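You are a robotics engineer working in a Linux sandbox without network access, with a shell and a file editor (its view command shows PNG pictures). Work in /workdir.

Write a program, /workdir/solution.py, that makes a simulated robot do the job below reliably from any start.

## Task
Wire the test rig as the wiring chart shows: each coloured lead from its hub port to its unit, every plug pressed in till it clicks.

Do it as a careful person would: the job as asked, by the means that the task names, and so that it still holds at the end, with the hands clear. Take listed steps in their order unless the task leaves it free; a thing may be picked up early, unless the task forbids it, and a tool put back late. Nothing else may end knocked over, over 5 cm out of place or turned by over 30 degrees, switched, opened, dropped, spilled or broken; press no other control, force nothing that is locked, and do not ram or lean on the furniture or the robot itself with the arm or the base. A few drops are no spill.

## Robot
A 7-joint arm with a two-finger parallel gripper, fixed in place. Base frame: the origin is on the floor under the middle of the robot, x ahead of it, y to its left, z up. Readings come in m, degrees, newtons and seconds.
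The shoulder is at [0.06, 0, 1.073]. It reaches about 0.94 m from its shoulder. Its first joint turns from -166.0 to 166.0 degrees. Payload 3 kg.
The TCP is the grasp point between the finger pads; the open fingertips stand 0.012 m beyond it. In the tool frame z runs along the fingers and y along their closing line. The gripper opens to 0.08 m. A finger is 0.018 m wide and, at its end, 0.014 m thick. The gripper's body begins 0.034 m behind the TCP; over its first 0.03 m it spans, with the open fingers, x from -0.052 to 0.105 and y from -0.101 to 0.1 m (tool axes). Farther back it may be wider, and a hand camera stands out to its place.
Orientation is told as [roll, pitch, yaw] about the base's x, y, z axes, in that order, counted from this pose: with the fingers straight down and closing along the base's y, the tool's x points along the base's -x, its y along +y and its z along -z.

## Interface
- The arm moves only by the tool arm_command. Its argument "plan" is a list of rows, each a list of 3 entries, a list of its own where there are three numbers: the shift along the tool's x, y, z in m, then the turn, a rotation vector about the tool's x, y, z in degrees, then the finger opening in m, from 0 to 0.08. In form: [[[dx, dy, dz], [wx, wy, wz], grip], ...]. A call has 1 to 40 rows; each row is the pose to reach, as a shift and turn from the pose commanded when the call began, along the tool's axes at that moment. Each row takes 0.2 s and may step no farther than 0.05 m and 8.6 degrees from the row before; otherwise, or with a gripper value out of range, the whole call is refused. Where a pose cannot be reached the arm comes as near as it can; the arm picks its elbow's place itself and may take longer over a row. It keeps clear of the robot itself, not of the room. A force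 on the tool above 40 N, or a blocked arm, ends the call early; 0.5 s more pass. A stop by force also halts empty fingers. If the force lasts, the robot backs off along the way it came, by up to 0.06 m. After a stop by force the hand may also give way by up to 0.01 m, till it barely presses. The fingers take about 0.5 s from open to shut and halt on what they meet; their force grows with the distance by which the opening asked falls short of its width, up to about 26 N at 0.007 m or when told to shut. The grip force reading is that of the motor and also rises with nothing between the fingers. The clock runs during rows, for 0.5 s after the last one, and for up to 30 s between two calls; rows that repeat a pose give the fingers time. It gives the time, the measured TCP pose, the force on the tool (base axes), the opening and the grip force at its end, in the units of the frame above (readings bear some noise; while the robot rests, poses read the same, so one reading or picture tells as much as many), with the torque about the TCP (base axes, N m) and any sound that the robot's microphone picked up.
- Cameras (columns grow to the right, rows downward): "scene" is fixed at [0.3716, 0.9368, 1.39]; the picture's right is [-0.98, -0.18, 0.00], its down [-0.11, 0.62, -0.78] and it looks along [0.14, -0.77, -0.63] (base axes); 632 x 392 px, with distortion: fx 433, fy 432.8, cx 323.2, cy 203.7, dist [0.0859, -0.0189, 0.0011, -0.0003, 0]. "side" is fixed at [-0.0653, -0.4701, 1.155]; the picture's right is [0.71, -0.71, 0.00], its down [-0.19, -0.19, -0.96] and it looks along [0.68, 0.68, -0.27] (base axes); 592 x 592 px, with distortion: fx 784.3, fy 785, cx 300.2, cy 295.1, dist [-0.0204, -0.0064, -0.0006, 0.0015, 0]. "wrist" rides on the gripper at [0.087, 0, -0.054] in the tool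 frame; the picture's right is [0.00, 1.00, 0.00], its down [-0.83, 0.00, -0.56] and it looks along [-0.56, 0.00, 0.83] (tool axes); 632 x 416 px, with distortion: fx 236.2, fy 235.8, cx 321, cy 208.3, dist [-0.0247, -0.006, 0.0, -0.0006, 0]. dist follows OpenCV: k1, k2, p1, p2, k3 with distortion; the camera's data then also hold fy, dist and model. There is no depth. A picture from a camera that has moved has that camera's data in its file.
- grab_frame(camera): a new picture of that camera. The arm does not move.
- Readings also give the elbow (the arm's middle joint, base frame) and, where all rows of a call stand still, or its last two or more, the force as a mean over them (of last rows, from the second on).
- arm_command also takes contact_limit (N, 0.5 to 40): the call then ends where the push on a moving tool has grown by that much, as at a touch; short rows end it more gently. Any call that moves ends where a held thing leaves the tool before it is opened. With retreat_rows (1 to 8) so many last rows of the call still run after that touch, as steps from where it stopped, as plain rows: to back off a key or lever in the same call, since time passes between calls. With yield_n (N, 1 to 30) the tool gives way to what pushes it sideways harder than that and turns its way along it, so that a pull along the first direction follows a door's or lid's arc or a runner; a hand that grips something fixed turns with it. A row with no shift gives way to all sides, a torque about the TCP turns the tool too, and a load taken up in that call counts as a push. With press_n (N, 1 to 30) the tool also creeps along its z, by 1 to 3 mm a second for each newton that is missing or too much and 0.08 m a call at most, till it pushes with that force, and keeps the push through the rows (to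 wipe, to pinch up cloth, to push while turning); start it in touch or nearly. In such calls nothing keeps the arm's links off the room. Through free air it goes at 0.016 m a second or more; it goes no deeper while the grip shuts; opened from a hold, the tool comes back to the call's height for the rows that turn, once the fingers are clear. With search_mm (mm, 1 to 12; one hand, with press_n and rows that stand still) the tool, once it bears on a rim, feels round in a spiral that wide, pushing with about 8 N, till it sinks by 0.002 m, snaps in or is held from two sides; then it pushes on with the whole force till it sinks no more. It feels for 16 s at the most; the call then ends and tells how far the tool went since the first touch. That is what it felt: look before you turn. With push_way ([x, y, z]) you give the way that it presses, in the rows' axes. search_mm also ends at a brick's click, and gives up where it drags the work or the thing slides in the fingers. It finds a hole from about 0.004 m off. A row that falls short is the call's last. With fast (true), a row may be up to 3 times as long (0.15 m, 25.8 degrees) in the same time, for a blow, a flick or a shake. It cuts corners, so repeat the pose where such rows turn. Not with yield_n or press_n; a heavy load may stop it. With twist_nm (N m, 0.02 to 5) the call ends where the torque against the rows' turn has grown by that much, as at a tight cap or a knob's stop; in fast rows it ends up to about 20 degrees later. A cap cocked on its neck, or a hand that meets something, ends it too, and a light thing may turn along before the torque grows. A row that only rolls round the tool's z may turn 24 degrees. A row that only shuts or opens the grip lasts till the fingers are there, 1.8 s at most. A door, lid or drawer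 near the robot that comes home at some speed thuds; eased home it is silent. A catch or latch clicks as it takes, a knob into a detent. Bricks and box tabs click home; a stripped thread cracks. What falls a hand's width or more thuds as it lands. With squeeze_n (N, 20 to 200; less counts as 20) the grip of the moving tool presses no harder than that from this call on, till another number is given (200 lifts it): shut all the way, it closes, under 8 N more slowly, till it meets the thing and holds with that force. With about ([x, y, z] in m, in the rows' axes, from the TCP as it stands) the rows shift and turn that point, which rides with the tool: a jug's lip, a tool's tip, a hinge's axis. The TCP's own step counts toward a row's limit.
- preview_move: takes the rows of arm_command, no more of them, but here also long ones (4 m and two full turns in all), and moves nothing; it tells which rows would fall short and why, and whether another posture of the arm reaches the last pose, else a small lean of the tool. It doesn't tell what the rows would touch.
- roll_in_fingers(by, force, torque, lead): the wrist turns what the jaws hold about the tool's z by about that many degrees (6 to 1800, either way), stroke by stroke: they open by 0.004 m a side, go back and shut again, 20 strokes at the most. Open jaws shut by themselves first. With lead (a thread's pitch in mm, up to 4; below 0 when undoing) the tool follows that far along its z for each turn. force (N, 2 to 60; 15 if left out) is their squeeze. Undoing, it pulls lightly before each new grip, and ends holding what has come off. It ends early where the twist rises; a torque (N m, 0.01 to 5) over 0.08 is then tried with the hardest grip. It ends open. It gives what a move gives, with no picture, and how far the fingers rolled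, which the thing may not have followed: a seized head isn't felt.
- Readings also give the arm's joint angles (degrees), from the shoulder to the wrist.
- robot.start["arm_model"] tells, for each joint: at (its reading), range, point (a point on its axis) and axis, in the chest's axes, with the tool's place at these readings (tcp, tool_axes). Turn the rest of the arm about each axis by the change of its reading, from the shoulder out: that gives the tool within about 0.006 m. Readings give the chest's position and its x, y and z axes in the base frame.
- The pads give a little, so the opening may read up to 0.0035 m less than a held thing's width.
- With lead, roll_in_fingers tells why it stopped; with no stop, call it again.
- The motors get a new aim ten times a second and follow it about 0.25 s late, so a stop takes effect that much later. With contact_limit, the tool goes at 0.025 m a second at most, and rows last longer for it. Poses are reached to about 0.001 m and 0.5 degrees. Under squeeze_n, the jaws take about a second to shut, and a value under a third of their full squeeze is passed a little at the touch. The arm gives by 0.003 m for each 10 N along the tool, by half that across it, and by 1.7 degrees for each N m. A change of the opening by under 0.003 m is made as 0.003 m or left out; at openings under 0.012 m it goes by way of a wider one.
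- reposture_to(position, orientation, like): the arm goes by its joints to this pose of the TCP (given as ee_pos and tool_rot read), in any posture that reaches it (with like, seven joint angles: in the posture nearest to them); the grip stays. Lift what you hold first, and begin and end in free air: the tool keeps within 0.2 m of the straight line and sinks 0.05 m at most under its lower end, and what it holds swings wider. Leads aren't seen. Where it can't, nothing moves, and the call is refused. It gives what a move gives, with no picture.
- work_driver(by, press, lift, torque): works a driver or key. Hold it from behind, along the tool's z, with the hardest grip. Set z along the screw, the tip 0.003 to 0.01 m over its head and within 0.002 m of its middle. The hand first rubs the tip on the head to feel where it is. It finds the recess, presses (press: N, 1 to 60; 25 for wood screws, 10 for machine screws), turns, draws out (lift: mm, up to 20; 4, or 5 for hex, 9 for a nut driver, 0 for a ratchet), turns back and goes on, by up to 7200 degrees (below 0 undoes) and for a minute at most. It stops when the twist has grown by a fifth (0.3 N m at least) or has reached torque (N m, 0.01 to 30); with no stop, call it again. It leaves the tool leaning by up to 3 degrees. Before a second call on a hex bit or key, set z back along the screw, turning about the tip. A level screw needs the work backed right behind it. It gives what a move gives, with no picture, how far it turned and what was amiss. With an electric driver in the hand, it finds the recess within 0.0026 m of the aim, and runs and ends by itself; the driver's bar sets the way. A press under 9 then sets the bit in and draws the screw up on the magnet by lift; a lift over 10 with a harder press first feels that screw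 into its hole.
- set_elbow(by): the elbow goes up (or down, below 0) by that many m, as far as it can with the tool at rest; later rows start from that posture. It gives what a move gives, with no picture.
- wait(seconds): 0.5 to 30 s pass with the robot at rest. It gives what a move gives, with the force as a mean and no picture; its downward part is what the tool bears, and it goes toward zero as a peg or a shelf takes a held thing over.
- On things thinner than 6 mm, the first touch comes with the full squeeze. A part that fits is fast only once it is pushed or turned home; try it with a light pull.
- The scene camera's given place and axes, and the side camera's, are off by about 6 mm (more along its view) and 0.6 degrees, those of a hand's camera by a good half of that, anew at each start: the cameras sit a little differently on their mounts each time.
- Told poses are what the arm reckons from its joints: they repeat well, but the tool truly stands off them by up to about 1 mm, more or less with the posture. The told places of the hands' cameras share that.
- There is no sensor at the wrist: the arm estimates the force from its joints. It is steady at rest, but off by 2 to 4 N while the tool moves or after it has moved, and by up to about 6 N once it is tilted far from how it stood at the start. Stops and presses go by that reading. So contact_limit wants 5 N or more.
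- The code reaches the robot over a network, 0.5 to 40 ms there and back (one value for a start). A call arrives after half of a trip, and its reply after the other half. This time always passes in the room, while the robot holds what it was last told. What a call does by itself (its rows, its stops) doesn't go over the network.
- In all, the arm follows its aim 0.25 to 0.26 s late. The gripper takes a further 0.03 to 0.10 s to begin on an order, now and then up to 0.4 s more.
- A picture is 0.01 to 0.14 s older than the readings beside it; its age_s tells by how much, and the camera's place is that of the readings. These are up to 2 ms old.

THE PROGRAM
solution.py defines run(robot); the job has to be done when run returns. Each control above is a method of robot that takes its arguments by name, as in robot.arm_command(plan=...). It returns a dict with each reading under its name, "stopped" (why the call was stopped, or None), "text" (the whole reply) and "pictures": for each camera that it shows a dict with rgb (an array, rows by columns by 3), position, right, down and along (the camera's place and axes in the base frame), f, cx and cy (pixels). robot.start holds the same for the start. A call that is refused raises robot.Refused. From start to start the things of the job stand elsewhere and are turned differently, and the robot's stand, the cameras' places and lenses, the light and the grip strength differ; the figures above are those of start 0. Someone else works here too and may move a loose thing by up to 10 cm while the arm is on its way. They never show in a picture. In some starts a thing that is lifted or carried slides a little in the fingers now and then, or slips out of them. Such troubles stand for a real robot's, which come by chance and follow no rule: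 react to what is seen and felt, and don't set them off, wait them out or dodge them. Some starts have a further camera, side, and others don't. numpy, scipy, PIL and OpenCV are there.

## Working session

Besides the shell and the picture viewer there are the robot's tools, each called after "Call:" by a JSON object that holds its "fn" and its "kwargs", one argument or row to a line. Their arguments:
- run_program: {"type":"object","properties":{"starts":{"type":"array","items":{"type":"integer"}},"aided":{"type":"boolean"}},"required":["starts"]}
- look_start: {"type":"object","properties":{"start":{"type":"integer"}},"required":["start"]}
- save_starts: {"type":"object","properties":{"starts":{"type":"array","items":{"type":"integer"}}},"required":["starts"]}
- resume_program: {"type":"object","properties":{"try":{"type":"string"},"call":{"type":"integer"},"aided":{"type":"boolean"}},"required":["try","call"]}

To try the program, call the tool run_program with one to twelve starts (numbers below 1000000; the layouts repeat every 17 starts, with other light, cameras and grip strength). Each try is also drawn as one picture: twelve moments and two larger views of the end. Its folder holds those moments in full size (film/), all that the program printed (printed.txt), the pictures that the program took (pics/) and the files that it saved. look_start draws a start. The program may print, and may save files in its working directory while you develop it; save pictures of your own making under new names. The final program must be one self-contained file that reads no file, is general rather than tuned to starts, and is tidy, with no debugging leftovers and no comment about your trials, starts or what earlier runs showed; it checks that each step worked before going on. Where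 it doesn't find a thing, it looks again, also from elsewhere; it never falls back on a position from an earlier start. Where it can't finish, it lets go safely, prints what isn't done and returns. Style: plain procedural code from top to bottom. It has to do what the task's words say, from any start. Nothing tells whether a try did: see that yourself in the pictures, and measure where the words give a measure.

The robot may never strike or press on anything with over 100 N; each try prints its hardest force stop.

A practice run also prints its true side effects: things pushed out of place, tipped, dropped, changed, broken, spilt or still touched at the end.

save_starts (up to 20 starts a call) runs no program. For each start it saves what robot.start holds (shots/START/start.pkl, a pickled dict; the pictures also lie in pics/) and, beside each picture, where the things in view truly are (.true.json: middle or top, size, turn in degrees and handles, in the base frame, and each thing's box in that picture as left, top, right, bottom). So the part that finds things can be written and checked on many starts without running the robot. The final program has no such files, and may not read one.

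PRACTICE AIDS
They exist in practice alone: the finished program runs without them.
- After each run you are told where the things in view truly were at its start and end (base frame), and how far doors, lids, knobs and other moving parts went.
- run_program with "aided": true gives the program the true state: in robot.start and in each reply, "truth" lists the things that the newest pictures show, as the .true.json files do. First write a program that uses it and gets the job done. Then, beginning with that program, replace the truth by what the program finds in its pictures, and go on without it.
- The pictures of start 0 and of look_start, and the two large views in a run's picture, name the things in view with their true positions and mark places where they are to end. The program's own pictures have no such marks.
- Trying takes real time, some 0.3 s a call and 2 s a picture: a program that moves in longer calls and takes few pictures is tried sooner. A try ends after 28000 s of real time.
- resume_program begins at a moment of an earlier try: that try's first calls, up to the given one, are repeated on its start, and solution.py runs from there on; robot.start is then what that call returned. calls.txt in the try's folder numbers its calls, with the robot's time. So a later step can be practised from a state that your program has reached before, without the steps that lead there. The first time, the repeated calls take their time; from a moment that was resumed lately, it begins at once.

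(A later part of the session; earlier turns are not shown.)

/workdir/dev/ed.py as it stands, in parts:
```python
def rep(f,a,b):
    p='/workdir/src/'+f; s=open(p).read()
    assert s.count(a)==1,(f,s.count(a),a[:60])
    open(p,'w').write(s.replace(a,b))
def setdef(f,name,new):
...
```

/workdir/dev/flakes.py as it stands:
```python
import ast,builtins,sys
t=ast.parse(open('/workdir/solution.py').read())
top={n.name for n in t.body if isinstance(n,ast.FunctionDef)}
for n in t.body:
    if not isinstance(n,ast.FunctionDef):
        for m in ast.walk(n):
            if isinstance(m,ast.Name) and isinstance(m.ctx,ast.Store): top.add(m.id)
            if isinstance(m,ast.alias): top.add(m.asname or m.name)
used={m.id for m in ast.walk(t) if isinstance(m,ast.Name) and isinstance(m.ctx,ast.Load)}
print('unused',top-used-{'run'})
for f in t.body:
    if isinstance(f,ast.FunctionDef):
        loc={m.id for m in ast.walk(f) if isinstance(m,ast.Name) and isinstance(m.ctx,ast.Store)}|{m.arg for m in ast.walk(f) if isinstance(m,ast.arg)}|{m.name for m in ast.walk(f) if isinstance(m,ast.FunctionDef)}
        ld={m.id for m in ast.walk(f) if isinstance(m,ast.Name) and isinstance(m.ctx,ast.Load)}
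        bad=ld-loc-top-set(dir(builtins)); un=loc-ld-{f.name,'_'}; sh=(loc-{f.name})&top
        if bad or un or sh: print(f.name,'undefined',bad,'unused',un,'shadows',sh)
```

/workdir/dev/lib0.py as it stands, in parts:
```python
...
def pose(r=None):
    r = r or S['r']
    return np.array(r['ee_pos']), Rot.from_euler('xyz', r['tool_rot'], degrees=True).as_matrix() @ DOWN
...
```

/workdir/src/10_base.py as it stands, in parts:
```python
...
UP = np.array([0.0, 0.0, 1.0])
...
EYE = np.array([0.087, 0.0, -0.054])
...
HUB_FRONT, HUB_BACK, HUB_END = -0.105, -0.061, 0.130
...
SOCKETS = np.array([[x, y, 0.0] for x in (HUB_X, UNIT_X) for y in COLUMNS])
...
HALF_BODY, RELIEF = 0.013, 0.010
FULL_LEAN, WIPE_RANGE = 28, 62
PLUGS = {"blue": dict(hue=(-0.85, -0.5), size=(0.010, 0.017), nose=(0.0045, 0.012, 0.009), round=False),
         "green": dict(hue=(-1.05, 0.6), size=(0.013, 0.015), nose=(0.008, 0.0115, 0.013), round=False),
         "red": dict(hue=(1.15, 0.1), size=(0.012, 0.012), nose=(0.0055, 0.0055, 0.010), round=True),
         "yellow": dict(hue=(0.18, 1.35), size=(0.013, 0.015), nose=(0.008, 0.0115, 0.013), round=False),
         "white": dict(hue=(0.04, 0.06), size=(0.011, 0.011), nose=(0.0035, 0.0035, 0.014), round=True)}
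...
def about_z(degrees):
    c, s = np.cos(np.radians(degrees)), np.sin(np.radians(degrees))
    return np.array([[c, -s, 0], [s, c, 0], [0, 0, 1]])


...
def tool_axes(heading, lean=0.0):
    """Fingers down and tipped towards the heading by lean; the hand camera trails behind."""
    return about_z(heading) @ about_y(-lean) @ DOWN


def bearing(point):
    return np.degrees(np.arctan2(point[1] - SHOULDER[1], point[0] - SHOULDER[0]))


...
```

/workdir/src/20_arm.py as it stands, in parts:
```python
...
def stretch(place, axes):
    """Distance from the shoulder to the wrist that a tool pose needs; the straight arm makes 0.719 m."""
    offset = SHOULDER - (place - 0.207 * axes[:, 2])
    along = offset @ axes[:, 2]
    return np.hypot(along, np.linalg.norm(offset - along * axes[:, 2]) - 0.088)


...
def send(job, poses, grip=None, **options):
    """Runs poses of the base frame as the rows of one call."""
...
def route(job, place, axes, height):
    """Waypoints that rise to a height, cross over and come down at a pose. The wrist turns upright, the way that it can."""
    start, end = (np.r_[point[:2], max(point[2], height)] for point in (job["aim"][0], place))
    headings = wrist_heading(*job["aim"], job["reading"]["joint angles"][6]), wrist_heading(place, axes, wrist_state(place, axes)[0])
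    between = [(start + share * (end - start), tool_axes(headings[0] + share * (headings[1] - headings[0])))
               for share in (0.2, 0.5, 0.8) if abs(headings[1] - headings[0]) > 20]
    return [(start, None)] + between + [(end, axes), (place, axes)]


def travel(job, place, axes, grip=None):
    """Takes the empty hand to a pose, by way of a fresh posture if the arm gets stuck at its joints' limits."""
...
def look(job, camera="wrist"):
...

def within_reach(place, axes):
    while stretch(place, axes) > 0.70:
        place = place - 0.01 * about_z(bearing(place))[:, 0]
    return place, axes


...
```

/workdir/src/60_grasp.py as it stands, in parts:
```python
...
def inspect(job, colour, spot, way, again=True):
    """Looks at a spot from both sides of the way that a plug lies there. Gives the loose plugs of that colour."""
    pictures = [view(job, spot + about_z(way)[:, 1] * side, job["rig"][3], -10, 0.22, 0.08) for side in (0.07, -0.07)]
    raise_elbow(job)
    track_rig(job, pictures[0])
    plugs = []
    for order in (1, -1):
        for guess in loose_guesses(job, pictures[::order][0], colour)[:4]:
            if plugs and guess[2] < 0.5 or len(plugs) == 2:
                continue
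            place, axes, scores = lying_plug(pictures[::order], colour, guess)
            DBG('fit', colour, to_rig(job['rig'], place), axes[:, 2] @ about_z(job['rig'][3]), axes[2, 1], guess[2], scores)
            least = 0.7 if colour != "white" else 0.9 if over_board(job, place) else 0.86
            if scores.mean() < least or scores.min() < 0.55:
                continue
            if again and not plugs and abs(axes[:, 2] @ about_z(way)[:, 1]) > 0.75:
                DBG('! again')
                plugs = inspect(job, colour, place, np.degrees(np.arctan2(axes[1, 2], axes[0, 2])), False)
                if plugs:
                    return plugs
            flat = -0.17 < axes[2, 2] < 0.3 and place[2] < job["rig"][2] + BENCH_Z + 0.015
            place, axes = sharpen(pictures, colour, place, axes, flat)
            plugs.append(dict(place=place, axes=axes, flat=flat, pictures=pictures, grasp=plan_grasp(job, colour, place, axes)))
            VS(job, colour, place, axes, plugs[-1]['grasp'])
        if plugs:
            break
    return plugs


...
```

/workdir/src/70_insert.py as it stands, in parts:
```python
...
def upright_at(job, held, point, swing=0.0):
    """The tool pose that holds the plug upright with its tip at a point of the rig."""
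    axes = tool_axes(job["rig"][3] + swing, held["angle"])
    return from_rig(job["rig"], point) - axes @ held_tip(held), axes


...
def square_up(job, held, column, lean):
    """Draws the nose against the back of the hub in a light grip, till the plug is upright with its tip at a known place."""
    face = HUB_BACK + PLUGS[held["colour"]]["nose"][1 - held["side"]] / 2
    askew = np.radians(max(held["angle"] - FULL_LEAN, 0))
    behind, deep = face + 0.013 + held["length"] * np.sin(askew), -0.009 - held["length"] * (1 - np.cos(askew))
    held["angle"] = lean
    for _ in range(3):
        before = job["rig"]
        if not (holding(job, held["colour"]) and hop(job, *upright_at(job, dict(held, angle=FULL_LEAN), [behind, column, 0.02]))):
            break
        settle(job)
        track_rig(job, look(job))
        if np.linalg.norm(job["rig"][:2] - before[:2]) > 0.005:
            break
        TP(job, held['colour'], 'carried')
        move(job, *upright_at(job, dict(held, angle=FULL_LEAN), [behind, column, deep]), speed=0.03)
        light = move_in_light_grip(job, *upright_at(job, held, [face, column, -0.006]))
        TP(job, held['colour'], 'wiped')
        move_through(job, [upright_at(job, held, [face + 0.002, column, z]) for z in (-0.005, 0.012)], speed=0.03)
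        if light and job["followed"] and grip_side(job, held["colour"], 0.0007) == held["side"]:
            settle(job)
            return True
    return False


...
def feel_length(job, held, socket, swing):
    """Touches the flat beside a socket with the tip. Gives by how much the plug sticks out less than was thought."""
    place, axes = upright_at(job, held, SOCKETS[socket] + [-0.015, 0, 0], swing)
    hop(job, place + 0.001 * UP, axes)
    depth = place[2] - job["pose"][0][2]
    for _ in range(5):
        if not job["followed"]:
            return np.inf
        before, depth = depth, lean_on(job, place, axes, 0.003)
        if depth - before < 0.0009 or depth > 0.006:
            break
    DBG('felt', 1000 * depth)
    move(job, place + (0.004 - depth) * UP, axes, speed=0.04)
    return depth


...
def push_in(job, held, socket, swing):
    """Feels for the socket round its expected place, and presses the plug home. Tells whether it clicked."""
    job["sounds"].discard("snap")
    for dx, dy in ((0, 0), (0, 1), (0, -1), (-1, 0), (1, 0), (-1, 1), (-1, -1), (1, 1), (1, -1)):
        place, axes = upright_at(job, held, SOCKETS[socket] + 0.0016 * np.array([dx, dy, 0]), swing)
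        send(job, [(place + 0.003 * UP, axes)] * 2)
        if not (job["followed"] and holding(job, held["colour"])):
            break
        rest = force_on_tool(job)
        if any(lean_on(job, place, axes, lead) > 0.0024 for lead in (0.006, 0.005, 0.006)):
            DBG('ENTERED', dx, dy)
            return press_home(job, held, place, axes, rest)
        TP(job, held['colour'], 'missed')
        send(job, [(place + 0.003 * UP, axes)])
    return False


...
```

```bash
cd /workdir && cat src/40_plugs.py; cat dev/odd.sh dev/lg.sh dev/ed.py
```

```text
# ---------------------------------------------------------------- finding plugs

def likeness(picture, colour):
    """An image in which a lead of that colour stands about 1 above its surroundings, and one of small gaps in it, as in print."""
    colours = log_colours(picture, 22)
    hue = np.float32(PLUGS[colour]["hue"])
    seen = colours[..., :2] - colours[..., 1:]
    if colour == "white":
        image = 1.5 * colours.mean(2) - np.minimum(2.5 * np.linalg.norm(seen - hue, axis=2), 1.2)
    else:
        image = np.clip((seen @ hue - np.abs(seen @ (hue[::-1] * np.float32([1, -1])))) / (hue @ hue), 0, 1)
    return image, cv2.morphologyEx(image, cv2.MORPH_BLACKHAT, np.ones((5, 5)))


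def plug_guesses(picture, colour, height, step=0.0015):
    """Rough poses of plugs that lie near that height, best first: a short bar with a cable at one end only."""
    eye = camera_pose(picture)[0]
    middle = on_level(picture, [[picture["cx"], picture["cy"] - 40]], height)[0]
    ticks = np.arange(-1.15, 1.15, step / (eye[2] - height)) * (eye[2] - height)
    points = level_grid(np.r_[middle, 0], ticks, ticks)
    pixels = project(picture, points)
    flat, mottle = (sample(image, pixels) for image in likeness(picture, colour))
    seen = cv2.erode(sample(clear_of_hand(picture, 3), pixels), np.ones((15, 15))) > 0.99
    around = level_grid(np.zeros(4), *[np.arange(-22, 23) * step] * 2)
    side = PLUGS[colour]["size"][1] / 2
    headings = np.arange(0, 360, 12)
    scores = []
    for heading in headings:
        u, v, _ = np.moveaxis(around @ about_z(heading), -1, 0)

        def mean_over(along, across, length, width, image=flat):
            region = np.clip((length - np.abs(u - along)) / step + 0.5, 0, 1) * np.clip((width - np.abs(v - across)) / step + 0.5, 0, 1)
            return cv2.filter2D(image, -1, (region / region.sum()).astype(np.float32))

        cable, front = mean_over(-0.023, 0, 0.007, 0.0015), mean_over(0.02, 0, 0.003, 0.007)
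        cues = []
        for sign in (1, -1):
            body = mean_over(0, sign * side * 0.5, 0.009, 0.0018)
            cues += [body - mean_over(0, sign * (side + 0.0055), 0.011, 0.002), body - front,
                     1.3 * (cable - mean_over(-0.023, sign * 0.007, 0.007, 0.002))]
        cues = np.tanh(1.5 * np.array(cues))
        scores.append(0.6 * cues.min(0) + 0.4 * cues.mean(0) - 3 * mean_over(0, 0, 0.009, 0.002, mottle))
    best = np.max(scores, 0) * seen
    peaks = np.argwhere((best == cv2.dilate(best, np.ones((15, 15)))) & (best > 0.25))
    peaks = sorted(map(tuple, peaks), key=lambda peak: -best[peak])[:8]
    return [(points[peak], headings[np.argmax([score[peak] for score in scores])], best[peak]) for peak in peaks]


def outline(colour, eyes):
    """Points on a plug's outline, their outward ways and their weights, as seen from eyes given in the plug's frame."""
    half = np.array(PLUGS[colour]["size"]) / 2
    bend = half[0] if PLUGS[colour]["round"] else 0.0012

    def rim(ways):
        return np.sign(ways) * np.r_[half - bend, 0] + bend * ways

    facing = unit(eyes * [1, 1, 0])[:, None]
    sideways = np.cross(UP, facing) * np.array([1, -1])[:, None]
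    points = [rim(sideways) + UP * z for z in np.linspace(-0.0105, 0.0105, 6)]
    points += [sideways * radius + UP * z for z, radius in ((-0.0165, 0.0033), (-0.019, 0.003), (-0.022, 0.0026), (-0.026, 0.002))]
    ways = [sideways] * len(points)
    weights = [1.0] * 2 * len(points)
    for end, shares in ((1, (-0.7, -0.45, -0.15, 0.15, 0.45, 0.7)), (-1, (-0.8, -0.7, 0.7, 0.8))):
        depth = facing * np.where(eyes[:, 2] * end > HALF_BODY, -1, 1)[:, None, None]
        start = rim(sideways[:, :1]) * np.array(shares)[:, None]
        if PLUGS[colour]["round"]:
            reach = bend * np.sqrt(1 - np.array(shares)[:, None] ** 2)
        else:
            reach = ((half - start[..., :2] * np.sign(depth[..., :2])) / (np.abs(depth[..., :2]) + 1e-6)).min(-1, keepdims=True)
        points.append(start + depth * reach + UP * end * HALF_BODY)
        ways.append(np.broadcast_to(UP * end, start.shape))
        weights += [1.0 if end > 0 else 0.5] * len(shares)
    return np.concatenate(points, 1), np.concatenate(ways, 1), np.array(weights) / np.sum(weights)


def outline_contrast(layer, colour, places, axes, margin):
    """For many poses at once: how well a picture shows the plug's colour just inside the outline and not just outside."""
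    picture, image, mottle, clear = layer
    eye, lens = camera_pose(picture)
    points, ways, weights = outline(colour, np.einsum("ni,nij->nj", eye - places, axes))
    to_camera = np.swapaxes(axes, 1, 2) @ lens
    inner, outer = (to_pixels(picture, ((points + sign * margin * ways) @ to_camera + ((places - eye) @ lens)[:, None]).astype(np.float32))
                    for sign in (-1, 1))
    within = np.concatenate([inner[:, 0:12:2] * share + inner[:, 1:12:2] * (1 - share) for share in (0.2, 0.5, 0.8)], 1)
    contrast = np.tanh(2 * (sample(image, inner) - sample(image, outer))) * sample(clear, inner) * sample(clear, outer)
    return contrast @ weights - 2 * (sample(mottle, within) * sample(clear, within)).mean(1)


def fit_plug(pictures, colour, place, axes, spread, rolls=()):
    """Fits a plug's outline to pictures by a narrowing random search. Gives its place, its axes and each picture's score.

    The rows of spread are the ways in which the pose is uncertain: a shift, then turns about the plug's own axes.
    """
    layers = [(picture, *likeness(picture, colour), clear_of_hand(picture, 2)) for picture in pictures]
    chance = np.random.default_rng(0)

    def poses(changes):
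        tips, rolls = (Rotation.from_rotvec(changes[:, 3:] * part).as_matrix() for part in ([1, 1, 0], UP))
        return place + changes[:, :3], axes @ tips @ rolls

    def narrow(changes, margins):
        for margin in margins:
            scores = sum(outline_contrast(layer, colour, *poses(changes), margin) for layer in layers)
            best = changes[np.argsort(-scores)[:30]]
            changes = np.r_[best[:10], best[chance.integers(15, size=300)]
                            + 0.16 * chance.normal(size=(300, 30)) @ (best - best.mean(0))]
        return scores.max(), changes

    finest = max(1.5 * np.linalg.norm(camera_pose(pictures[-1])[0] - place) / pictures[-1]["f"], 0.0007)
    changes = narrow(chance.normal(size=(2000, len(spread))) @ spread, np.linspace(0.003, 0.0018, 6))[1]
    wobble = chance.normal(size=changes.shape) * [0.0004, 0.0004, 0.0004, 0.03, 0.03, 0.25]
    starts = [changes + wobble + np.eye(6)[5] * np.radians(roll) for roll in rolls] or [changes]
    fits = [narrow(start, np.linspace(0.0015, finest, 7)) for start in starts]
    places, turned = poses(max(fits, key=lambda fit: fit[0])[1][:10].mean(0, keepdims=True))
    return places[0], turned[0], np.array([outline_contrast(layer, colour, places, turned, 1.2 * finest)[0] for layer in layers])


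def outline_edges(picture, image, clear, colour, place, axes):
    """Outline points in the plug's frame, the pixels of the edges found near them, the ways across those and their weights."""
    points, ways, weights = (part[0] if part.ndim > 1 else part for part in outline(colour, ((camera_pose(picture)[0] - place) @ axes)[None]))
    pixels = project(picture, points @ axes.T + place)
    across = unit(project(picture, (points + 0.001 * ways) @ axes.T + place) - pixels)
    steps = np.arange(-5, 5.1, 0.25)
    line = pixels[:, None] + across[:, None] * steps[:, None]
    rgb, like = sample(picture["rgb"].astype(np.float32), line), sample(image, line)
    drop = np.clip(like[:, :-12] - like[:, 12:], 0, 0.6) * sample(clear, line).min(1, keepdims=True)
    strength = (drop * np.linalg.norm(rgb[:, 4:-8] - rgb[:, 8:-4], axis=2)) ** 2 + 1e-9
    found = pixels + across * (strength @ steps[6:-6] / strength.sum(1))[:, None]
    return points, found, across, np.sqrt(weights / weights.max()) * drop.max(1) / 0.6


def sharpen(pictures, colour, place, axes, flat=False):
    """Refines a plug's pose till its outline lies on the edges in the pictures. A flat one may only turn about the vertical."""
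    if flat:
        axes = about_z(np.degrees(np.arctan2(axes[1, 2], axes[0, 2]))) @ about_y(90)
    freedom = np.array([0.3, 0.002, 0.002]) if flat else 0.3
    layers = [(picture, likeness(picture, colour)[0], clear_of_hand(picture, 2)) for picture in pictures]
    for _ in range(5):
        edges = [outline_edges(*layer, colour, place, axes) for layer in layers]

        def errors(x):
            turned = axes @ turn(x[3:6])
            return np.concatenate([x[:3] / 0.005, x[3:6] / freedom, x[6:] / 0.3] + [
                (((project(picture, points @ turned.T + place + x[:3]) - found) * across).sum(1) + x[6]) * weights / 0.4
                for picture, (points, found, across, weights) in zip(pictures, edges)])

        change = least_squares(errors, np.zeros(7), loss="soft_l1", x_scale="jac", max_nfev=8).x
        place, axes = place + change[:3], axes @ turn(change[3:6])
    return place, axes


def lying_plug(pictures, colour, guess):
    """Fits a plug to pictures, from a guess made in the first of them."""
    place, heading = guess[:2]
    sight = unit(place - camera_pose(pictures[0])[0])
    spread = np.r_[np.diag([0.002, 0.002, 0.002, 0.2, 0.4, 0]), [np.r_[sight * 0.014 / abs(sight[2]), 0, 0, 0]]]
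    return fit_plug(pictures, colour, place, about_z(heading) @ about_y(110), spread,
                    [0] if PLUGS[colour]["round"] else [0, 45, 90, 135])
# only the attempts that were not plain
python3 dev/sm.py $(cd runs; ls -d $1*) | grep -vE '^ *[0-9]+ [a-z0-9_]+ +(!elbow |TRK! )*look[0-9.]+ (NF@[0-9]+ )*r\S+ c\S+ side. a[0-9]+ \|\S+ (w[0-5] )?f\S+ in\(0,0\) (R )?<snap[0-9]+>( R)?$' | cut -c1-220
# usage: lg.sh run_start [from-pattern] : compact log
grep -v '^   pic' runs/$1/log.txt | sed -n "/${2:-=====}/,/${3:-ZZZZ}/p" | sed -E 's/np.float(32|64)//g; s/array//g; s/ +/ /g; s/\[ /[/g; s/([0-9]\.[0-9]{4})[0-9]+/\1/g' | cut -c1-210
def rep(f,a,b):
    p='/workdir/src/'+f; s=open(p).read()
    assert s.count(a)==1,(f,s.count(a),a[:60])
    open(p,'w').write(s.replace(a,b))
def setdef(f,name,new):
    import re
    p='/workdir/src/'+f; s=open(p).read()
    m=re.search(r'^def '+name+r'\(.*?(?=^\S|\Z)',s,re.S|re.M)
    m=re.search(r'^def '+name+r'\([^\n]*\n(?:(?:[ \t][^\n]*)?\n)*',s,re.M)
    assert m,name
    tail='\n\n' if m.end()<len(s) else ''
    open(p,'w').write(s[:m.start()]+(new.strip('\n')+'\n'+tail if new else '')+s[m.end():])
```

```bash
cd /workdir && cp -r src v/src_018 && cat > /tmp/e.py <<'EOF'
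exec(open('/workdir/dev/ed.py').read())
setdef('20_arm.py','within_reach','''
def within_reach(place, axes, longest=0.70):
    while stretch(place, axes) > longest:
        place = place - 0.01 * about_z(bearing(place))[:, 0]
    return place, axes
''')
setdef('20_arm.py','view','''
def viewing_pose(target, heading, lean, height, back):
    """The tool pose that puts the hand camera that high over a target and that far behind it."""
    axes = tool_axes(heading, lean)
    return target + UP * height - about_z(heading)[:, 0] * back - axes @ EYE, axes


def view(job, *viewpoint):
    """Takes a picture, with empty open fingers, from as near to a viewing pose as the arm reaches."""
    travel(job, *within_reach(*viewing_pose(*viewpoint)), 0.08)
    return look(job)
''')
rep('20_arm.py','''    return [(start, None)] + between + [(end, axes), (place, axes)]''',
'''    return [(start, None)] + [within_reach(*pose, 0.715) for pose in between + [(end, axes)]] + [(place, axes)]''')
rep('60_grasp.py','''    pictures = [view(job, spot + about_z(way)[:, 1] * side, job["rig"][3], -10, 0.22, 0.08) for side in (0.07, -0.07)]
''','''    targets, viewpoint = [spot + about_z(way)[:, 1] * side for side in (0.07, -0.07)], (job["rig"][3], -10, 0.22, 0.08)
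    poses = [viewing_pose(target, *viewpoint) for target in targets]
    nearer = max((within_reach(*pose)[0] - pose[0] for pose in poses), key=np.linalg.norm)
    pictures = [view(job, target + nearer, *viewpoint) for target in targets]
''')
rep('70_insert.py','''    face = HUB_BACK + PLUGS[held["colour"]]["nose"][1 - held["side"]] / 2
''','''    nose = PLUGS[held["colour"]]["nose"]
    face, overlap = HUB_BACK + nose[1 - held["side"]] / 2, max(0.006, 0.6 * nose[2])
''')
rep('70_insert.py','[face, column, -0.006]','[face, column, -overlap]')
rep('70_insert.py','for z in (-0.005, 0.012)]','for z in (0.001 - overlap, 0.012)]')
rep('70_insert.py','''    """Touches the flat beside a socket with the tip. Gives by how much the plug sticks out less than was thought."""
    place, axes = upright_at(job, held, SOCKETS[socket] + [-0.015, 0, 0], swing)
''','''    """Touches the flat beside a socket, away from the cable, with the tip. Gives by how much the plug sticks out less than was thought."""
    at_unit, at_hub = job["wiring"][held["colour"]]
    beside = [-0.013, 0.011 * np.sign(SOCKETS[at_unit, 1] - SOCKETS[at_hub, 1]), 0] if socket == at_unit else [-0.015, 0, 0]
    place, axes = upright_at(job, held, SOCKETS[socket] + beside, swing)
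''')
rep('70_insert.py','place + (0.004 - depth) * UP','place + (HOVER - depth) * UP')
rep('70_insert.py','send(job, [(place + 0.003 * UP, axes)] * 2)','send(job, [(place + HOVER * UP, axes)] * 2)')
rep('70_insert.py','send(job, [(place + 0.003 * UP, axes)])','send(job, [(place + HOVER * UP, axes)])')
rep('70_insert.py','for lead in (0.006, 0.005, 0.006))','for lead in (HOVER + 0.003, 0.005, 0.006))')
rep('10_base.py','FULL_LEAN, WIPE_RANGE = 28, 62\n','FULL_LEAN, WIPE_RANGE = 28, 62\nHOVER = 0.002\n')
EOF
python3 /tmp/e.py && sh dev/build.sh && python3 dev/flakes.py; cat dev/sm.py; cat dev/resume.sh; ls dev
```

```text
unused {'SCENE'}
DBG undefined set() unused set() shadows {'x'}
to_pixels undefined set() unused set() shadows {'y', 'x'}
level_grid undefined set() unused set() shadows {'y', 'z', 'x'}
box_corners undefined set() unused set() shadows {'y', 'z', 'x'}
rig_guesses undefined set() unused set() shadows {'y', 'x'}
pad_edges undefined set() unused set() shadows {'y', 'z'}
calibrate undefined set() unused set() shadows {'x'}
fit_marks undefined set() unused set() shadows {'x'}
outline undefined set() unused set() shadows {'z'}
sharpen undefined set() unused set() shadows {'x'}
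read_chart undefined set() unused set() shadows {'z'}
skyline undefined set() unused set() shadows {'y', 'x'}
over_rig undefined set() unused set() shadows {'y', 'z', 'x'}
bring_end undefined set() unused set() shadows {'y', 'z', 'x'}
tip_on_edge undefined set() unused set() shadows {'z'}
square_up undefined set() unused set() shadows {'z'}
put_down undefined set() unused set() shadows {'y'}
drag_clear undefined set() unused set() shadows {'y'}
take_loose_plug undefined set() unused set() shadows {'y'}
import sys,re
for run in sys.argv[1:]:
    print('#',run); line=None; t=0
    for l in open(f'/workdir/runs/{run}/log.txt'):
        w=l.split()
        if not w: continue
        if w[0]=='=====':
            if line: print(line)
            line=f'{int(t):4d} {w[1]:10s}'; mx=0
        elif w[0]=='.':
            t=float(w[1])
            if line:
                m=re.search(r'F \[([^\]]*)\]',l); mx=max(mx,float(m.group(1).split()[2]))
                s=l.split(']')[-1].strip()
                if s: line+=f' <{s}{int(mx) if "snap" in s else "@%d"%t}>'
        elif line is None: continue
        elif w[0]=='plug': last=re.search(r'roll (\S+) cost (\S+)',l).groups(); line+='' if last[1]!='None' else ' nograsp'
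        elif w[0]=='last': line+=' look%.2f'%float(re.search(r'\[ *([-\d.]+)',l).group(1))
        elif w[0]=='held': line+=f" r{last[0]} c{last[1]} side{re.search(r'side.: ([^,]*)',l).group(1)} a{re.search(r'angle.: [^(]*.(-?[0-9]*)',l).group(1)}"
        elif w[0]=='stance': line+=f' |{w[1]}/{w[2]}'
        elif w[0]=='true' and w[1] in('wiped','tipped'): line+=f' {w[1][0]}{w[-1]}'
        elif w[0]=='true' and w[1]=='rocked': line+=' R'
        elif w[0]=='felt': line+=' f%.1f'%float(w[1])
        elif w[0]=='ENTERED': line+=f' in({w[1]},{w[2]})'; mx=0
        elif w[0]=='NOT': line+=f' NF@{int(t)}'
        elif w[0]=='track' and w[1]=='failed': line+=' TRK!'
        elif w[0]=='!': line+=' !'+' '.join(w[1:])
    print(line, 'end',t)
# usage: resume.sh run section "colours" : builds a solution that continues from that section's start; prints the call number
sh dev/build.sh
python3 - "$@" <<'P'
import sys,pickle,re
exec(open('/workdir/dev/env.py').read())
run_,sec,cols=sys.argv[1:4]
f=sections('/workdir/runs/'+run_)[sec][0]
t=0
for l in open(f'/workdir/runs/{run_}/log.txt'):
    if l.startswith('   . '): t=float(l.split()[1])
    if l.startswith('===== '+sec): break
print('call',[l.strip() for l in open(f'/workdir/runs/{run_}/calls.txt') if abs(float(l.split()[1])-t)<0.06][:1])
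open('/workdir/solution.py','a').write(f'''
def find_rig(job):
    old=_pk.load(open("{f}","rb"))["job"]
    job.update({{k:v for k,v in old.items() if k not in ("aim","pose","followed","grip")}})
    return True
def find_chart(job): return True
def lead_order(w): return "{cols}".split()
''')
P
build.sh
cases.pkl
e1.py
e2.py
e3.py
e4.py
e5.py
e6.py
e7.py
ed.py
env.py
flakes.py
geo.py
head.py
lg.sh
lib0.py
mk.py
mont.py
odd.sh
pics.py
resume.sh
rigs.pkl
sm.py
t.py
tilts.py
truth.py
wipes.py
```

Call:
{"fn": "run_program", "kwargs": {
  "starts": [51,52,53,54,55,56,57,58,59,64,65,66],
  "aided": true
}}

```text
start 51: the program ran to its end; ended at 581 s after 395 calls; force stops 1, the hardest at 43 N; side effects: none; picture: runs/019_start51/film.png
truly, at the start (base frame, m): red lead middle [0.624, 0.113, 0.757]; red plug middle [0.638, 0.215, 0.76], turned -176.0 degrees; red plug middle [0.595, 0.212, 0.76], turned -176.0 degrees; yellow lead middle [0.378, 0.096, 0.757]; yellow plug middle [0.393, 0.199, 0.76], turned -176.0 degrees; yellow plug middle [0.349, 0.196, 0.76], turned -176.0 degrees; green lead middle [0.706, 0.119, 0.757]; green plug middle [0.72, 0.223, 0.76], turned -176.0 degrees; green plug middle [0.676, 0.22, 0.76], turned -176.0 degrees; white lead middle [0.46, 0.101, 0.757]; white plug middle [0.475, 0.205, 0.76], turned -176.0 degrees; white plug middle [0.431, 0.202, 0.76], turned -176.0 degrees; blue lead middle [0.542, 0.108, 0.757]; blue plug middle [0.557, 0.209, 0.759], turned -176.0 degrees; blue plug middle [0.513, 0.206, 0.759], turned -176.0 degrees; leads tray middle [0.54, 0.131, 0.77], turned -176.0 degrees
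truly, at the end (base frame, m): red lead middle [0.586, 0.552, 0.818]; red plug middle [0.502, 0.579, 0.807], turned -155.0 degrees; red plug middle [0.583, 0.493, 0.806], turned -110.0 degrees; yellow lead middle [0.524, 0.454, 0.812]; yellow plug middle [0.484, 0.53, 0.805], turned -111.0 degrees; yellow plug middle [0.547, 0.396, 0.805], turned -111.0 degrees; green lead middle [0.551, 0.544, 0.81]; green plug middle [0.466, 0.482, 0.805], turned -110.0 degrees; green plug middle [0.602, 0.541, 0.805], turned -110.0 degrees; white lead middle [0.532, 0.395, 0.849]; white plug middle [0.528, 0.347, 0.804], turned -80.0 degrees; white plug middle [0.448, 0.433, 0.804], turned -95.0 degrees; blue lead middle [0.536, 0.398, 0.826]; blue plug middle [0.428, 0.385, 0.807], turned 69.0 degrees; blue plug middle [0.565, 0.444, 0.807], turned -111.0 degrees; test rig middle [0.539, 0.454, 0.785], turned -111.0 degrees

start 52: the program ran to its end; ended at 519 s after 360 calls; force stops 0; side effects: none; picture: runs/019_start52/film.png
truly, at the start (base frame, m): red lead middle [0.758, -0.008, 0.757]; red plug middle [0.781, 0.092, 0.76], turned 179.0 degrees; red plug middle [0.737, 0.093, 0.76], turned 179.0 degrees; yellow lead middle [0.512, -0.004, 0.757]; yellow plug middle [0.535, 0.097, 0.76], turned 179.0 degrees; yellow plug middle [0.491, 0.098, 0.76], turned 179.0 degrees; green lead middle [0.84, -0.008, 0.757]; green plug middle [0.863, 0.093, 0.76], turned 179.0 degrees; green plug middle [0.819, 0.094, 0.76], turned 179.0 degrees; white lead middle [0.594, -0.006, 0.757]; white plug middle [0.617, 0.097, 0.76], turned 179.0 degrees; white plug middle [0.573, 0.097, 0.76], turned 179.0 degrees; blue lead middle [0.676, -0.006, 0.757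]; blue plug middle [0.699, 0.093, 0.759], turned 179.0 degrees; blue plug middle [0.655, 0.094, 0.759], turned 179.0 degrees
truly, at the end (base frame, m): red lead middle [0.673, 0.405, 0.83]; red plug middle [0.577, 0.42, 0.807], turned -175.0 degrees; red plug middle [0.687, 0.377, 0.807], turned -85.0 degrees; yellow lead middle [0.668, 0.318, 0.831]; yellow plug middle [0.696, 0.274, 0.805], turned -86.0 degrees; yellow plug middle [0.583, 0.368, 0.805], turned 95.0 degrees; green lead middle [0.622, 0.414, 0.819]; green plug middle [0.586, 0.317, 0.805], turned -84.0 degrees; green plug middle [0.684, 0.429, 0.804], turned -85.0 degrees; white lead middle [0.677, 0.276, 0.832]; white plug middle [0.701, 0.222, 0.804], turned -55.0 degrees; white plug middle [0.59, 0.265, 0.804], turned 78.0 degrees; blue lead middle [0.679, 0.271, 0.822]; blue plug middle [0.594, 0.213, 0.808], turned 95.0 degrees; blue plug middle [0.692, 0.325, 0.807], turned -85.0 degrees; test rig middle [0.664, 0.323, 0.785], turned -85.0 degrees

start 53: the program ran to its end; ended at 540 s after 379 calls; force stops 0; side effects: none; picture: runs/019_start53/film.png
truly, at the start (base frame, m): red lead middle [0.772, 0.024, 0.757]; red plug middle [0.791, 0.124, 0.76], turned -179.0 degrees; red plug middle [0.748, 0.123, 0.76], turned -179.0 degrees; yellow lead middle [0.526, 0.018, 0.757]; yellow plug middle [0.546, 0.12, 0.76], turned -179.0 degrees; yellow plug middle [0.502, 0.119, 0.76], turned -179.0 degrees; green lead middle [0.854, 0.026, 0.757]; green plug middle [0.873, 0.128, 0.76], turned -179.0 degrees; green plug middle [0.829, 0.127, 0.76], turned -179.0 degrees; white lead middle [0.608, 0.02, 0.757]; white plug middle [0.627, 0.123, 0.76], turned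 -179.0 degrees; white plug middle [0.584, 0.122, 0.76], turned -179.0 degrees; blue lead middle [0.69, 0.022, 0.757]; blue plug middle [0.71, 0.122, 0.759], turned -179.0 degrees; blue plug middle [0.666, 0.121, 0.759], turned -179.0 degrees; leads tray middle [0.689, 0.045, 0.77], turned -179.0 degrees
truly, at the end (base frame, m): red lead middle [0.656, 0.422, 0.832]; red plug middle [0.569, 0.422, 0.807], turned 145.0 degrees; red plug middle [0.684, 0.396, 0.806], turned -76.0 degrees; yellow lead middle [0.675, 0.334, 0.83]; yellow plug middle [0.708, 0.295, 0.805], turned -77.0 degrees; yellow plug middle [0.582, 0.371, 0.805], turned 103.0 degrees; green lead middle [0.669, 0.394, 0.825]; green plug middle [0.593, 0.32, 0.805], turned 104.0 degrees; green plug middle [0.672, 0.447, 0.805], turned -77.0 degrees; white lead middle [0.694, 0.294, 0.831]; white plug middle [0.721, 0.244, 0.804], turned -46.0 degrees; white plug middle [0.605, 0.27, 0.804], turned 86.0 degrees; blue lead middle [0.691, 0.288, 0.822]; blue plug middle [0.616, 0.219, 0.808], turned 104.0 degrees; blue plug middle [0.696, 0.345, 0.807], turned -77.0 degrees; test rig middle [0.669, 0.339, 0.785], turned -77.0 degrees

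start 54: the program ran to its end; ended at 525 s after 377 calls; force stops 0; side effects: none; picture: runs/019_start54/film.png
truly, at the start (base frame, m): red lead middle [0.658, 0.078, 0.757]; red plug middle [0.679, 0.178, 0.76], turned -180.0 degrees; red plug middle [0.635, 0.178, 0.76], turned -180.0 degrees; yellow lead middle [0.412, 0.077, 0.757]; yellow plug middle [0.433, 0.178, 0.76], turned -180.0 degrees; yellow plug middle [0.389, 0.178, 0.76], turned -180.0 degrees; green lead middle [0.74, 0.078, 0.757]; green plug middle [0.761, 0.18, 0.76], turned -180.0 degrees; green plug middle [0.717, 0.18, 0.76], turned -180.0 degrees; white lead middle [0.494, 0.077, 0.757]; white plug middle [0.515, 0.179, 0.76], turned -180.0 degrees; white plug middle [0.471, 0.179, 0.76], turned -180.0 degrees; blue lead middle [0.575, 0.078, 0.757]; blue plug middle [0.597, 0.177, 0.759], turned -180.0 degrees; blue plug middle [0.553, 0.177, 0.759], turned -180.0 degrees; leads tray middle [0.576, 0.101, 0.77], turned -180.0 degrees
truly, at the end (base frame, m): red lead middle [0.586, 0.465, 0.829]; red plug middle [0.5, 0.506, 0.807], turned 169.0 degrees; red plug middle [0.595, 0.435, 0.806], turned -101.0 degrees; yellow lead middle [0.562, 0.382, 0.83]; yellow plug middle [0.577, 0.333, 0.805], turned -101.0 degrees; yellow plug middle [0.492, 0.454, 0.805], turned 79.0 degrees; green lead middle [0.542, 0.488, 0.82]; green plug middle [0.481, 0.403, 0.805], turned -100.0 degrees; green plug middle [0.605, 0.486, 0.805], turned -100.0 degrees; white lead middle [0.56, 0.34, 0.832]; white plug middle [0.568, 0.282, 0.804], turned -70.0 degrees; white plug middle [0.472, 0.352, 0.804], turned 79.0 degrees; blue lead middle [0.559, 0.335, 0.821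]; blue plug middle [0.462, 0.3, 0.808], turned 80.0 degrees; blue plug middle [0.586, 0.384, 0.807], turned -101.0 degrees; test rig middle [0.559, 0.389, 0.785], turned -100.0 degrees

start 55: the program ran to its end; ended at 642 s after 446 calls; force stops 0; side effects: none; picture: runs/019_start55/film.png
truly, at the start (base frame, m): red lead middle [0.607, 0.146, 0.757]; red plug middle [0.623, 0.248, 0.76], turned -177.0 degrees; red plug middle [0.579, 0.245, 0.76], turned -177.0 degrees; yellow lead middle [0.361, 0.133, 0.757]; yellow plug middle [0.377, 0.235, 0.76], turned -177.0 degrees; yellow plug middle [0.334, 0.233, 0.76], turned -177.0 degrees; green lead middle [0.689, 0.151, 0.757]; green plug middle [0.705, 0.254, 0.76], turned -177.0 degrees; green plug middle [0.661, 0.252, 0.76], turned -177.0 degrees; white lead middle [0.443, 0.137, 0.757]; white plug middle [0.459, 0.24, 0.76], turned -177.0 degrees; white plug middle [0.415, 0.238, 0.76], turned -177.0 degrees; blue lead middle [0.525, 0.142, 0.757]; blue plug middle [0.541, 0.243, 0.759], turned -177.0 degrees; blue plug middle [0.497, 0.24, 0.759], turned -177.0 degrees
truly, at the end (base frame, m): red lead middle [0.566, 0.574, 0.835]; red plug middle [0.484, 0.612, 0.807], turned 124.0 degrees; red plug middle [0.579, 0.54, 0.806], turned -101.0 degrees; yellow lead middle [0.545, 0.487, 0.83]; yellow plug middle [0.559, 0.438, 0.805], turned -101.0 degrees; yellow plug middle [0.475, 0.56, 0.805], turned 79.0 degrees; green lead middle [0.554, 0.554, 0.825]; green plug middle [0.464, 0.509, 0.805], turned 79.0 degrees; green plug middle [0.589, 0.591, 0.805], turned -100.0 degrees; white lead middle [0.548, 0.415, 0.84]; white plug middle [0.549, 0.387, 0.804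], turned -72.0 degrees; white plug middle [0.455, 0.458, 0.804], turned 124.0 degrees; blue lead middle [0.549, 0.438, 0.826]; blue plug middle [0.444, 0.407, 0.807], turned 79.0 degrees; blue plug middle [0.569, 0.489, 0.807], turned -101.0 degrees; test rig middle [0.541, 0.494, 0.785], turned -101.0 degrees

start 56: the program ran to its end; ended at 516 s after 360 calls; force stops 0; side effects: none; picture: runs/019_start56/film.png
truly, at the start (base frame, m): red lead middle [0.671, 0.007, 0.757]; red plug middle [0.689, 0.108, 0.76], turned -178.0 degrees; red plug middle [0.645, 0.106, 0.76], turned -178.0 degrees; yellow lead middle [0.425, -0.002, 0.757]; yellow plug middle [0.443, 0.1, 0.76], turned -178.0 degrees; yellow plug middle [0.399, 0.098, 0.76], turned -178.0 degrees; green lead middle [0.753, 0.01, 0.757]; green plug middle [0.771, 0.113, 0.76], turned -178.0 degrees; green plug middle [0.727, 0.111, 0.76], turned -178.0 degrees; white lead middle [0.507, 0.001, 0.757]; white plug middle [0.525, 0.104, 0.76], turned -178.0 degrees; white plug middle [0.481, 0.102, 0.76], turned -178.0 degrees; blue lead middle [0.589, 0.004, 0.757]; blue plug middle [0.607, 0.105, 0.759], turned -178.0 degrees; blue plug middle [0.563, 0.103, 0.759], turned -178.0 degrees; test rig middle [0.573, 0.331, 0.785], turned -96.0 degrees
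truly, at the end (base frame, m): red lead middle [0.595, 0.408, 0.829]; red plug middle [0.505, 0.442, 0.807], turned 174.0 degrees; red plug middle [0.605, 0.379, 0.806], turned -96.0 degrees; yellow lead middle [0.577, 0.327, 0.829]; yellow plug middle [0.595, 0.276, 0.805], turned -96.0 degrees; yellow plug middle [0.5, 0.39, 0.805], turned 84.0 degrees; green lead middle [0.561, 0.42, 0.81]; green plug middle [0.495, 0.338, 0.805], turned -95.0 degrees; green plug middle [0.611, 0.431, 0.805], turned -95.0 degrees; white lead middle [0.581, 0.282, 0.832]; white plug middle [0.59, 0.224, 0.804], turned -65.0 degrees; white plug middle [0.49, 0.287, 0.804], turned 65.0 degrees; blue lead middle [0.582, 0.28, 0.826]; blue plug middle [0.484, 0.235, 0.807], turned 84.0 degrees; blue plug middle [0.601, 0.329, 0.807], turned -96.0 degrees; test rig middle [0.573, 0.331, 0.785], turned -96.0 degrees

start 57: the program ran to its end; ended at 544 s after 386 calls; force stops 0; side effects: none; picture: runs/019_start57/film.png
truly, at the start (base frame, m): red lead middle [0.656, 0.143, 0.757]; red plug middle [0.683, 0.242, 0.76], turned 178.0 degrees; red plug middle [0.639, 0.244, 0.76], turned 178.0 degrees; yellow lead middle [0.411, 0.154, 0.757]; yellow plug middle [0.437, 0.254, 0.76], turned 178.0 degrees; yellow plug middle [0.393, 0.256, 0.76], turned 178.0 degrees; green lead middle [0.739, 0.139, 0.757]; green plug middle [0.765, 0.24, 0.76], turned 178.0 degrees; green plug middle [0.721, 0.242, 0.76], turned 178.0 degrees; white lead middle [0.493, 0.15, 0.757]; white plug middle [0.519, 0.251, 0.76], turned 178.0 degrees; white plug middle [0.475, 0.253, 0.76], turned 178.0 degrees; blue lead middle [0.574, 0.147, 0.757]; blue plug middle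 [0.601, 0.245, 0.759], turned 178.0 degrees; blue plug middle [0.557, 0.247, 0.759], turned 178.0 degrees; test rig middle [0.569, 0.463, 0.785], turned -91.0 degrees
truly, at the end (base frame, m): red lead middle [0.573, 0.546, 0.834]; red plug middle [0.492, 0.569, 0.807], turned 178.0 degrees; red plug middle [0.597, 0.514, 0.806], turned -90.0 degrees; yellow lead middle [0.574, 0.457, 0.83]; yellow plug middle [0.595, 0.41, 0.804], turned -91.0 degrees; yellow plug middle [0.492, 0.516, 0.805], turned 89.0 degrees; green lead middle [0.551, 0.551, 0.81]; green plug middle [0.49, 0.465, 0.805], turned -91.0 degrees; green plug middle [0.599, 0.566, 0.804], turned -91.0 degrees; white lead middle [0.578, 0.414, 0.832]; white plug middle [0.594, 0.358, 0.804], turned -61.0 degrees; white plug middle [0.489, 0.412, 0.804], turned 88.0 degrees; blue lead middle [0.576, 0.408, 0.821]; blue plug middle [0.487, 0.359, 0.808], turned 89.0 degrees; blue plug middle [0.597, 0.462, 0.807], turned -91.0 degrees; test rig middle [0.569, 0.463, 0.785], turned -91.0 degrees

start 58: the program ran to its end; ended at 603 s after 422 calls; force stops 0; side effects: none; picture: runs/019_start58/film.png
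truly, at the start (base frame, m): red lead middle [0.62, -0.386, 0.757]; red plug middle [0.705, -0.328, 0.76], turned 136.0 degrees; red plug middle [0.673, -0.298, 0.76], turned 136.0 degrees; yellow lead middle [0.442, -0.216, 0.757]; yellow plug middle [0.528, -0.158, 0.76], turned 136.0 degrees; yellow plug middle [0.496, -0.127, 0.76], turned 136.0 degrees; green lead middle [0.68, -0.442, 0.757]; green plug middle [0.766, -0.384, 0.76], turned 136.0 degrees; green plug middle [0.734, -0.353, 0.76], turned 136.0 degrees; white lead middle [0.501, -0.273, 0.757]; white plug middle [0.588, -0.214, 0.76], turned 136.0 degrees; white plug middle [0.556, -0.184, 0.76], turned 136.0 degrees; blue lead middle [0.561, -0.329, 0.757]; blue plug middle [0.646, -0.272, 0.759], turned 136.0 degrees; blue plug middle [0.614, -0.242, 0.759], turned 136.0 degrees; leads tray middle [0.577, -0.312, 0.77], turned 136.0 degrees
truly, at the end (base frame, m): red lead middle [0.847, -0.026, 0.833]; red plug middle [0.771, 0.022, 0.807], turned 115.0 degrees; red plug middle [0.856, -0.061, 0.806], turned -107.0 degrees; yellow lead middle [0.814, -0.077, 0.855]; yellow plug middle [0.825, -0.16, 0.805], turned -108.0 degrees; yellow plug middle [0.756, -0.028, 0.805], turned 72.0 degrees; green lead middle [0.836, -0.06, 0.827]; green plug middle [0.74, -0.077, 0.805], turned 72.0 degrees; green plug middle [0.873, -0.011, 0.805], turned -108.0 degrees; white lead middle [0.8, -0.141, 0.85]; white plug middle [0.809, -0.209, 0.804], turned -78.0 degrees; white plug middle [0.724, -0.127, 0.804], turned 117.0 degrees; blue lead middle [0.785, -0.11, 0.819]; blue plug middle [0.708, -0.178, 0.807], turned -108.0 degrees; blue plug middle [0.841, -0.11, 0.807], turned -107.0 degrees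; test rig middle [0.814, -0.102, 0.785], turned -108.0 degrees

start 59: the program ran to its end; ended at 580 s after 411 calls; force stops 0; side effects: none; picture: runs/019_start59/film.png
truly, at the start (base frame, m): red lead middle [0.709, 0.17, 0.757]; red plug middle [0.739, 0.269, 0.76], turned 176.0 degrees; red plug middle [0.695, 0.272, 0.76], turned 176.0 degrees; yellow lead middle [0.464, 0.188, 0.757]; yellow plug middle [0.493, 0.287, 0.76], turned 176.0 degrees; yellow plug middle [0.449, 0.29, 0.76], turned 176.0 degrees; green lead middle [0.792, 0.165, 0.757]; green plug middle [0.82, 0.265, 0.76], turned 176.0 degrees; green plug middle [0.777, 0.268, 0.76], turned 176.0 degrees; white lead middle [0.546, 0.181, 0.757]; white plug middle [0.575, 0.282, 0.76], turned 176.0 degrees; white plug middle [0.531, 0.285, 0.76], turned 176.0 degrees; blue lead middle [0.628, 0.176, 0.757]; blue plug middle [0.657, 0.274, 0.759], turned 176.0 degrees; blue plug middle [0.613, 0.277, 0.759], turned 176.0 degrees
truly, at the end (base frame, m): red lead middle [0.627, 0.577, 0.833]; red plug middle [0.545, 0.606, 0.807], turned 174.0 degrees; red plug middle [0.647, 0.545, 0.806], turned -94.0 degrees; yellow lead middle [0.619, 0.489, 0.83]; yellow plug middle [0.639, 0.442, 0.805], turned -95.0 degrees; yellow plug middle [0.542, 0.554, 0.805], turned 85.0 degrees; green lead middle [0.591, 0.594, 0.821]; green plug middle [0.537, 0.502, 0.805], turned -94.0 degrees; green plug middle [0.651, 0.597, 0.805], turned -94.0 degrees; white lead middle [0.619, 0.447, 0.833]; white plug middle [0.635, 0.39, 0.804], turned -64.0 degrees; white plug middle [0.533, 0.45, 0.804], turned 76.0 degrees; blue lead middle [0.619, 0.442, 0.822]; blue plug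 middle [0.528, 0.398, 0.807], turned 85.0 degrees; blue plug middle [0.643, 0.493, 0.807], turned -94.0 degrees; test rig middle [0.615, 0.496, 0.785], turned -95.0 degrees

start 64: the program ran to its end; ended at 600 s after 399 calls; force stops 0; side effects: none; picture: runs/019_start64/film.png
truly, at the start (base frame, m): red lead middle [0.621, 0.134, 0.757]; red plug middle [0.646, 0.233, 0.76], turned 178.0 degrees; red plug middle [0.602, 0.235, 0.76], turned 178.0 degrees; yellow lead middle [0.375, 0.142, 0.757]; yellow plug middle [0.401, 0.243, 0.76], turned 178.0 degrees; yellow plug middle [0.357, 0.244, 0.76], turned 178.0 degrees; green lead middle [0.703, 0.131, 0.757]; green plug middle [0.728, 0.232, 0.76], turned 178.0 degrees; green plug middle [0.684, 0.234, 0.76], turned 178.0 degrees; white lead middle [0.457, 0.139, 0.757]; white plug middle [0.482, 0.241, 0.76], turned 178.0 degrees; white plug middle [0.439, 0.242, 0.76], turned 178.0 degrees; blue lead middle [0.539, 0.137, 0.757]; blue plug middle [0.564, 0.236, 0.759], turned 178.0 degrees; blue plug middle [0.52, 0.237, 0.759], turned 178.0 degrees; leads tray middle [0.54, 0.16, 0.77], turned 178.0 degrees
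truly, at the end (base frame, m): red lead middle [0.501, 0.563, 0.816]; red plug middle [0.417, 0.543, 0.807], turned -151.0 degrees; red plug middle [0.536, 0.549, 0.806], turned -61.0 degrees; yellow lead middle [0.538, 0.49, 0.829]; yellow plug middle [0.586, 0.458, 0.805], turned -61.0 degrees; yellow plug middle [0.444, 0.497, 0.805], turned 119.0 degrees; green lead middle [0.522, 0.536, 0.823]; green plug middle [0.468, 0.452, 0.805], turned 119.0 degrees; green plug middle [0.511, 0.595, 0.804], turned -61.0 degrees; white lead middle [0.565, 0.449, 0.832]; white plug middle [0.612, 0.413, 0.804], turned -31.0 degrees; white plug middle [0.494, 0.407, 0.805], turned 74.0 degrees; blue lead middle [0.553, 0.453, 0.821]; blue plug middle [0.519, 0.36, 0.807], turned -60.0 degrees; blue plug middle [0.561, 0.504, 0.807], turned -61.0 degrees; test rig middle [0.537, 0.49, 0.785], turned -61.0 degrees

start 65: the program ran to its end; ended at 561 s after 394 calls; force stops 0; side effects: none; picture: runs/019_start65/film.png
truly, at the start (base frame, m): red lead middle [0.761, 0.103, 0.757]; red plug middle [0.775, 0.205, 0.76], turned -175.0 degrees; red plug middle [0.731, 0.201, 0.76], turned -175.0 degrees; yellow lead middle [0.516, 0.082, 0.757]; yellow plug middle [0.529, 0.185, 0.76], turned -175.0 degrees; yellow plug middle [0.485, 0.181, 0.76], turned -175.0 degrees; green lead middle [0.843, 0.11, 0.757]; green plug middle [0.856, 0.214, 0.76], turned -175.0 degrees; green plug middle [0.812, 0.21, 0.76], turned -175.0 degrees; white lead middle [0.598, 0.089, 0.757]; white plug middle [0.611, 0.193, 0.76], turned -175.0 degrees; white plug middle [0.567, 0.189, 0.76], turned -175.0 degrees; blue lead middle [0.679, 0.096, 0.757];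 blue plug middle [0.693, 0.197, 0.759], turned -175.0 degrees; blue plug middle [0.649, 0.194, 0.759], turned -175.0 degrees
truly, at the end (base frame, m): red lead middle [0.692, 0.515, 0.831]; red plug middle [0.605, 0.528, 0.807], turned 105.0 degrees; red plug middle [0.717, 0.488, 0.807], turned -83.0 degrees; yellow lead middle [0.7, 0.426, 0.83]; yellow plug middle [0.728, 0.385, 0.805], turned -84.0 degrees; yellow plug middle [0.612, 0.476, 0.804], turned 96.0 degrees; green lead middle [0.704, 0.487, 0.825]; green plug middle [0.617, 0.424, 0.805], turned 97.0 degrees; green plug middle [0.711, 0.54, 0.805], turned -83.0 degrees; white lead middle [0.707, 0.386, 0.833]; white plug middle [0.734, 0.333, 0.804], turned -53.0 degrees; white plug middle [0.623, 0.373, 0.804], turned 97.0 degrees; blue lead middle [0.71, 0.382, 0.822]; blue plug middle [0.628, 0.321, 0.808], turned 96.0 degrees; blue plug middle [0.722, 0.436, 0.807], turned -83.0 degrees; test rig middle [0.695, 0.433, 0.785], turned -84.0 degrees

start 66: the program ran to its end; ended at 628 s after 446 calls; force stops 0; side effects: none; picture: runs/019_start66/film.png
truly, at the start (base frame, m): red lead middle [0.708, 0.067, 0.757]; red plug middle [0.732, 0.167, 0.76], turned 179.0 degrees; red plug middle [0.688, 0.167, 0.76], turned 179.0 degrees; yellow lead middle [0.462, 0.071, 0.757]; yellow plug middle [0.486, 0.172, 0.76], turned 179.0 degrees; yellow plug middle [0.442, 0.173, 0.76], turned 179.0 degrees; green lead middle [0.79, 0.066, 0.757]; green plug middle [0.814, 0.167, 0.76], turned 179.0 degrees; green plug middle [0.77, 0.168, 0.76], turned 179.0 degrees; white lead middle [0.544, 0.069, 0.757]; white plug middle [0.568, 0.172, 0.76], turned 179.0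 degrees; white plug middle [0.524, 0.172, 0.76], turned 179.0 degrees; blue lead middle [0.626, 0.068, 0.757]; blue plug middle [0.65, 0.168, 0.759], turned 179.0 degrees; blue plug middle [0.606, 0.168, 0.759], turned 179.0 degrees; leads tray middle [0.626, 0.092, 0.77], turned 179.0 degrees
truly, at the end (base frame, m): red lead middle [0.685, 0.487, 0.833]; red plug middle [0.618, 0.541, 0.807], turned 154.0 degrees; red plug middle [0.694, 0.449, 0.807], turned -113.0 degrees; yellow lead middle [0.639, 0.408, 0.826]; yellow plug middle [0.651, 0.354, 0.805], turned -115.0 degrees; yellow plug middle [0.598, 0.493, 0.805], turned 66.0 degrees; green lead middle [0.667, 0.501, 0.81]; green plug middle [0.576, 0.446, 0.805], turned -114.0 degrees; green plug middle [0.716, 0.496, 0.804], turned -114.0 degrees; white lead middle [0.64, 0.362, 0.831]; white plug middle [0.629, 0.307, 0.804], turned -84.0 degrees; white plug middle [0.555, 0.398, 0.804], turned 39.0 degrees; blue lead middle [0.638, 0.358, 0.826]; blue plug middle [0.532, 0.351, 0.808], turned 66.0 degrees; blue plug middle [0.672, 0.401, 0.807], turned -115.0 degrees; test rig middle [0.647, 0.413, 0.785], turned -114.0 degrees
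```

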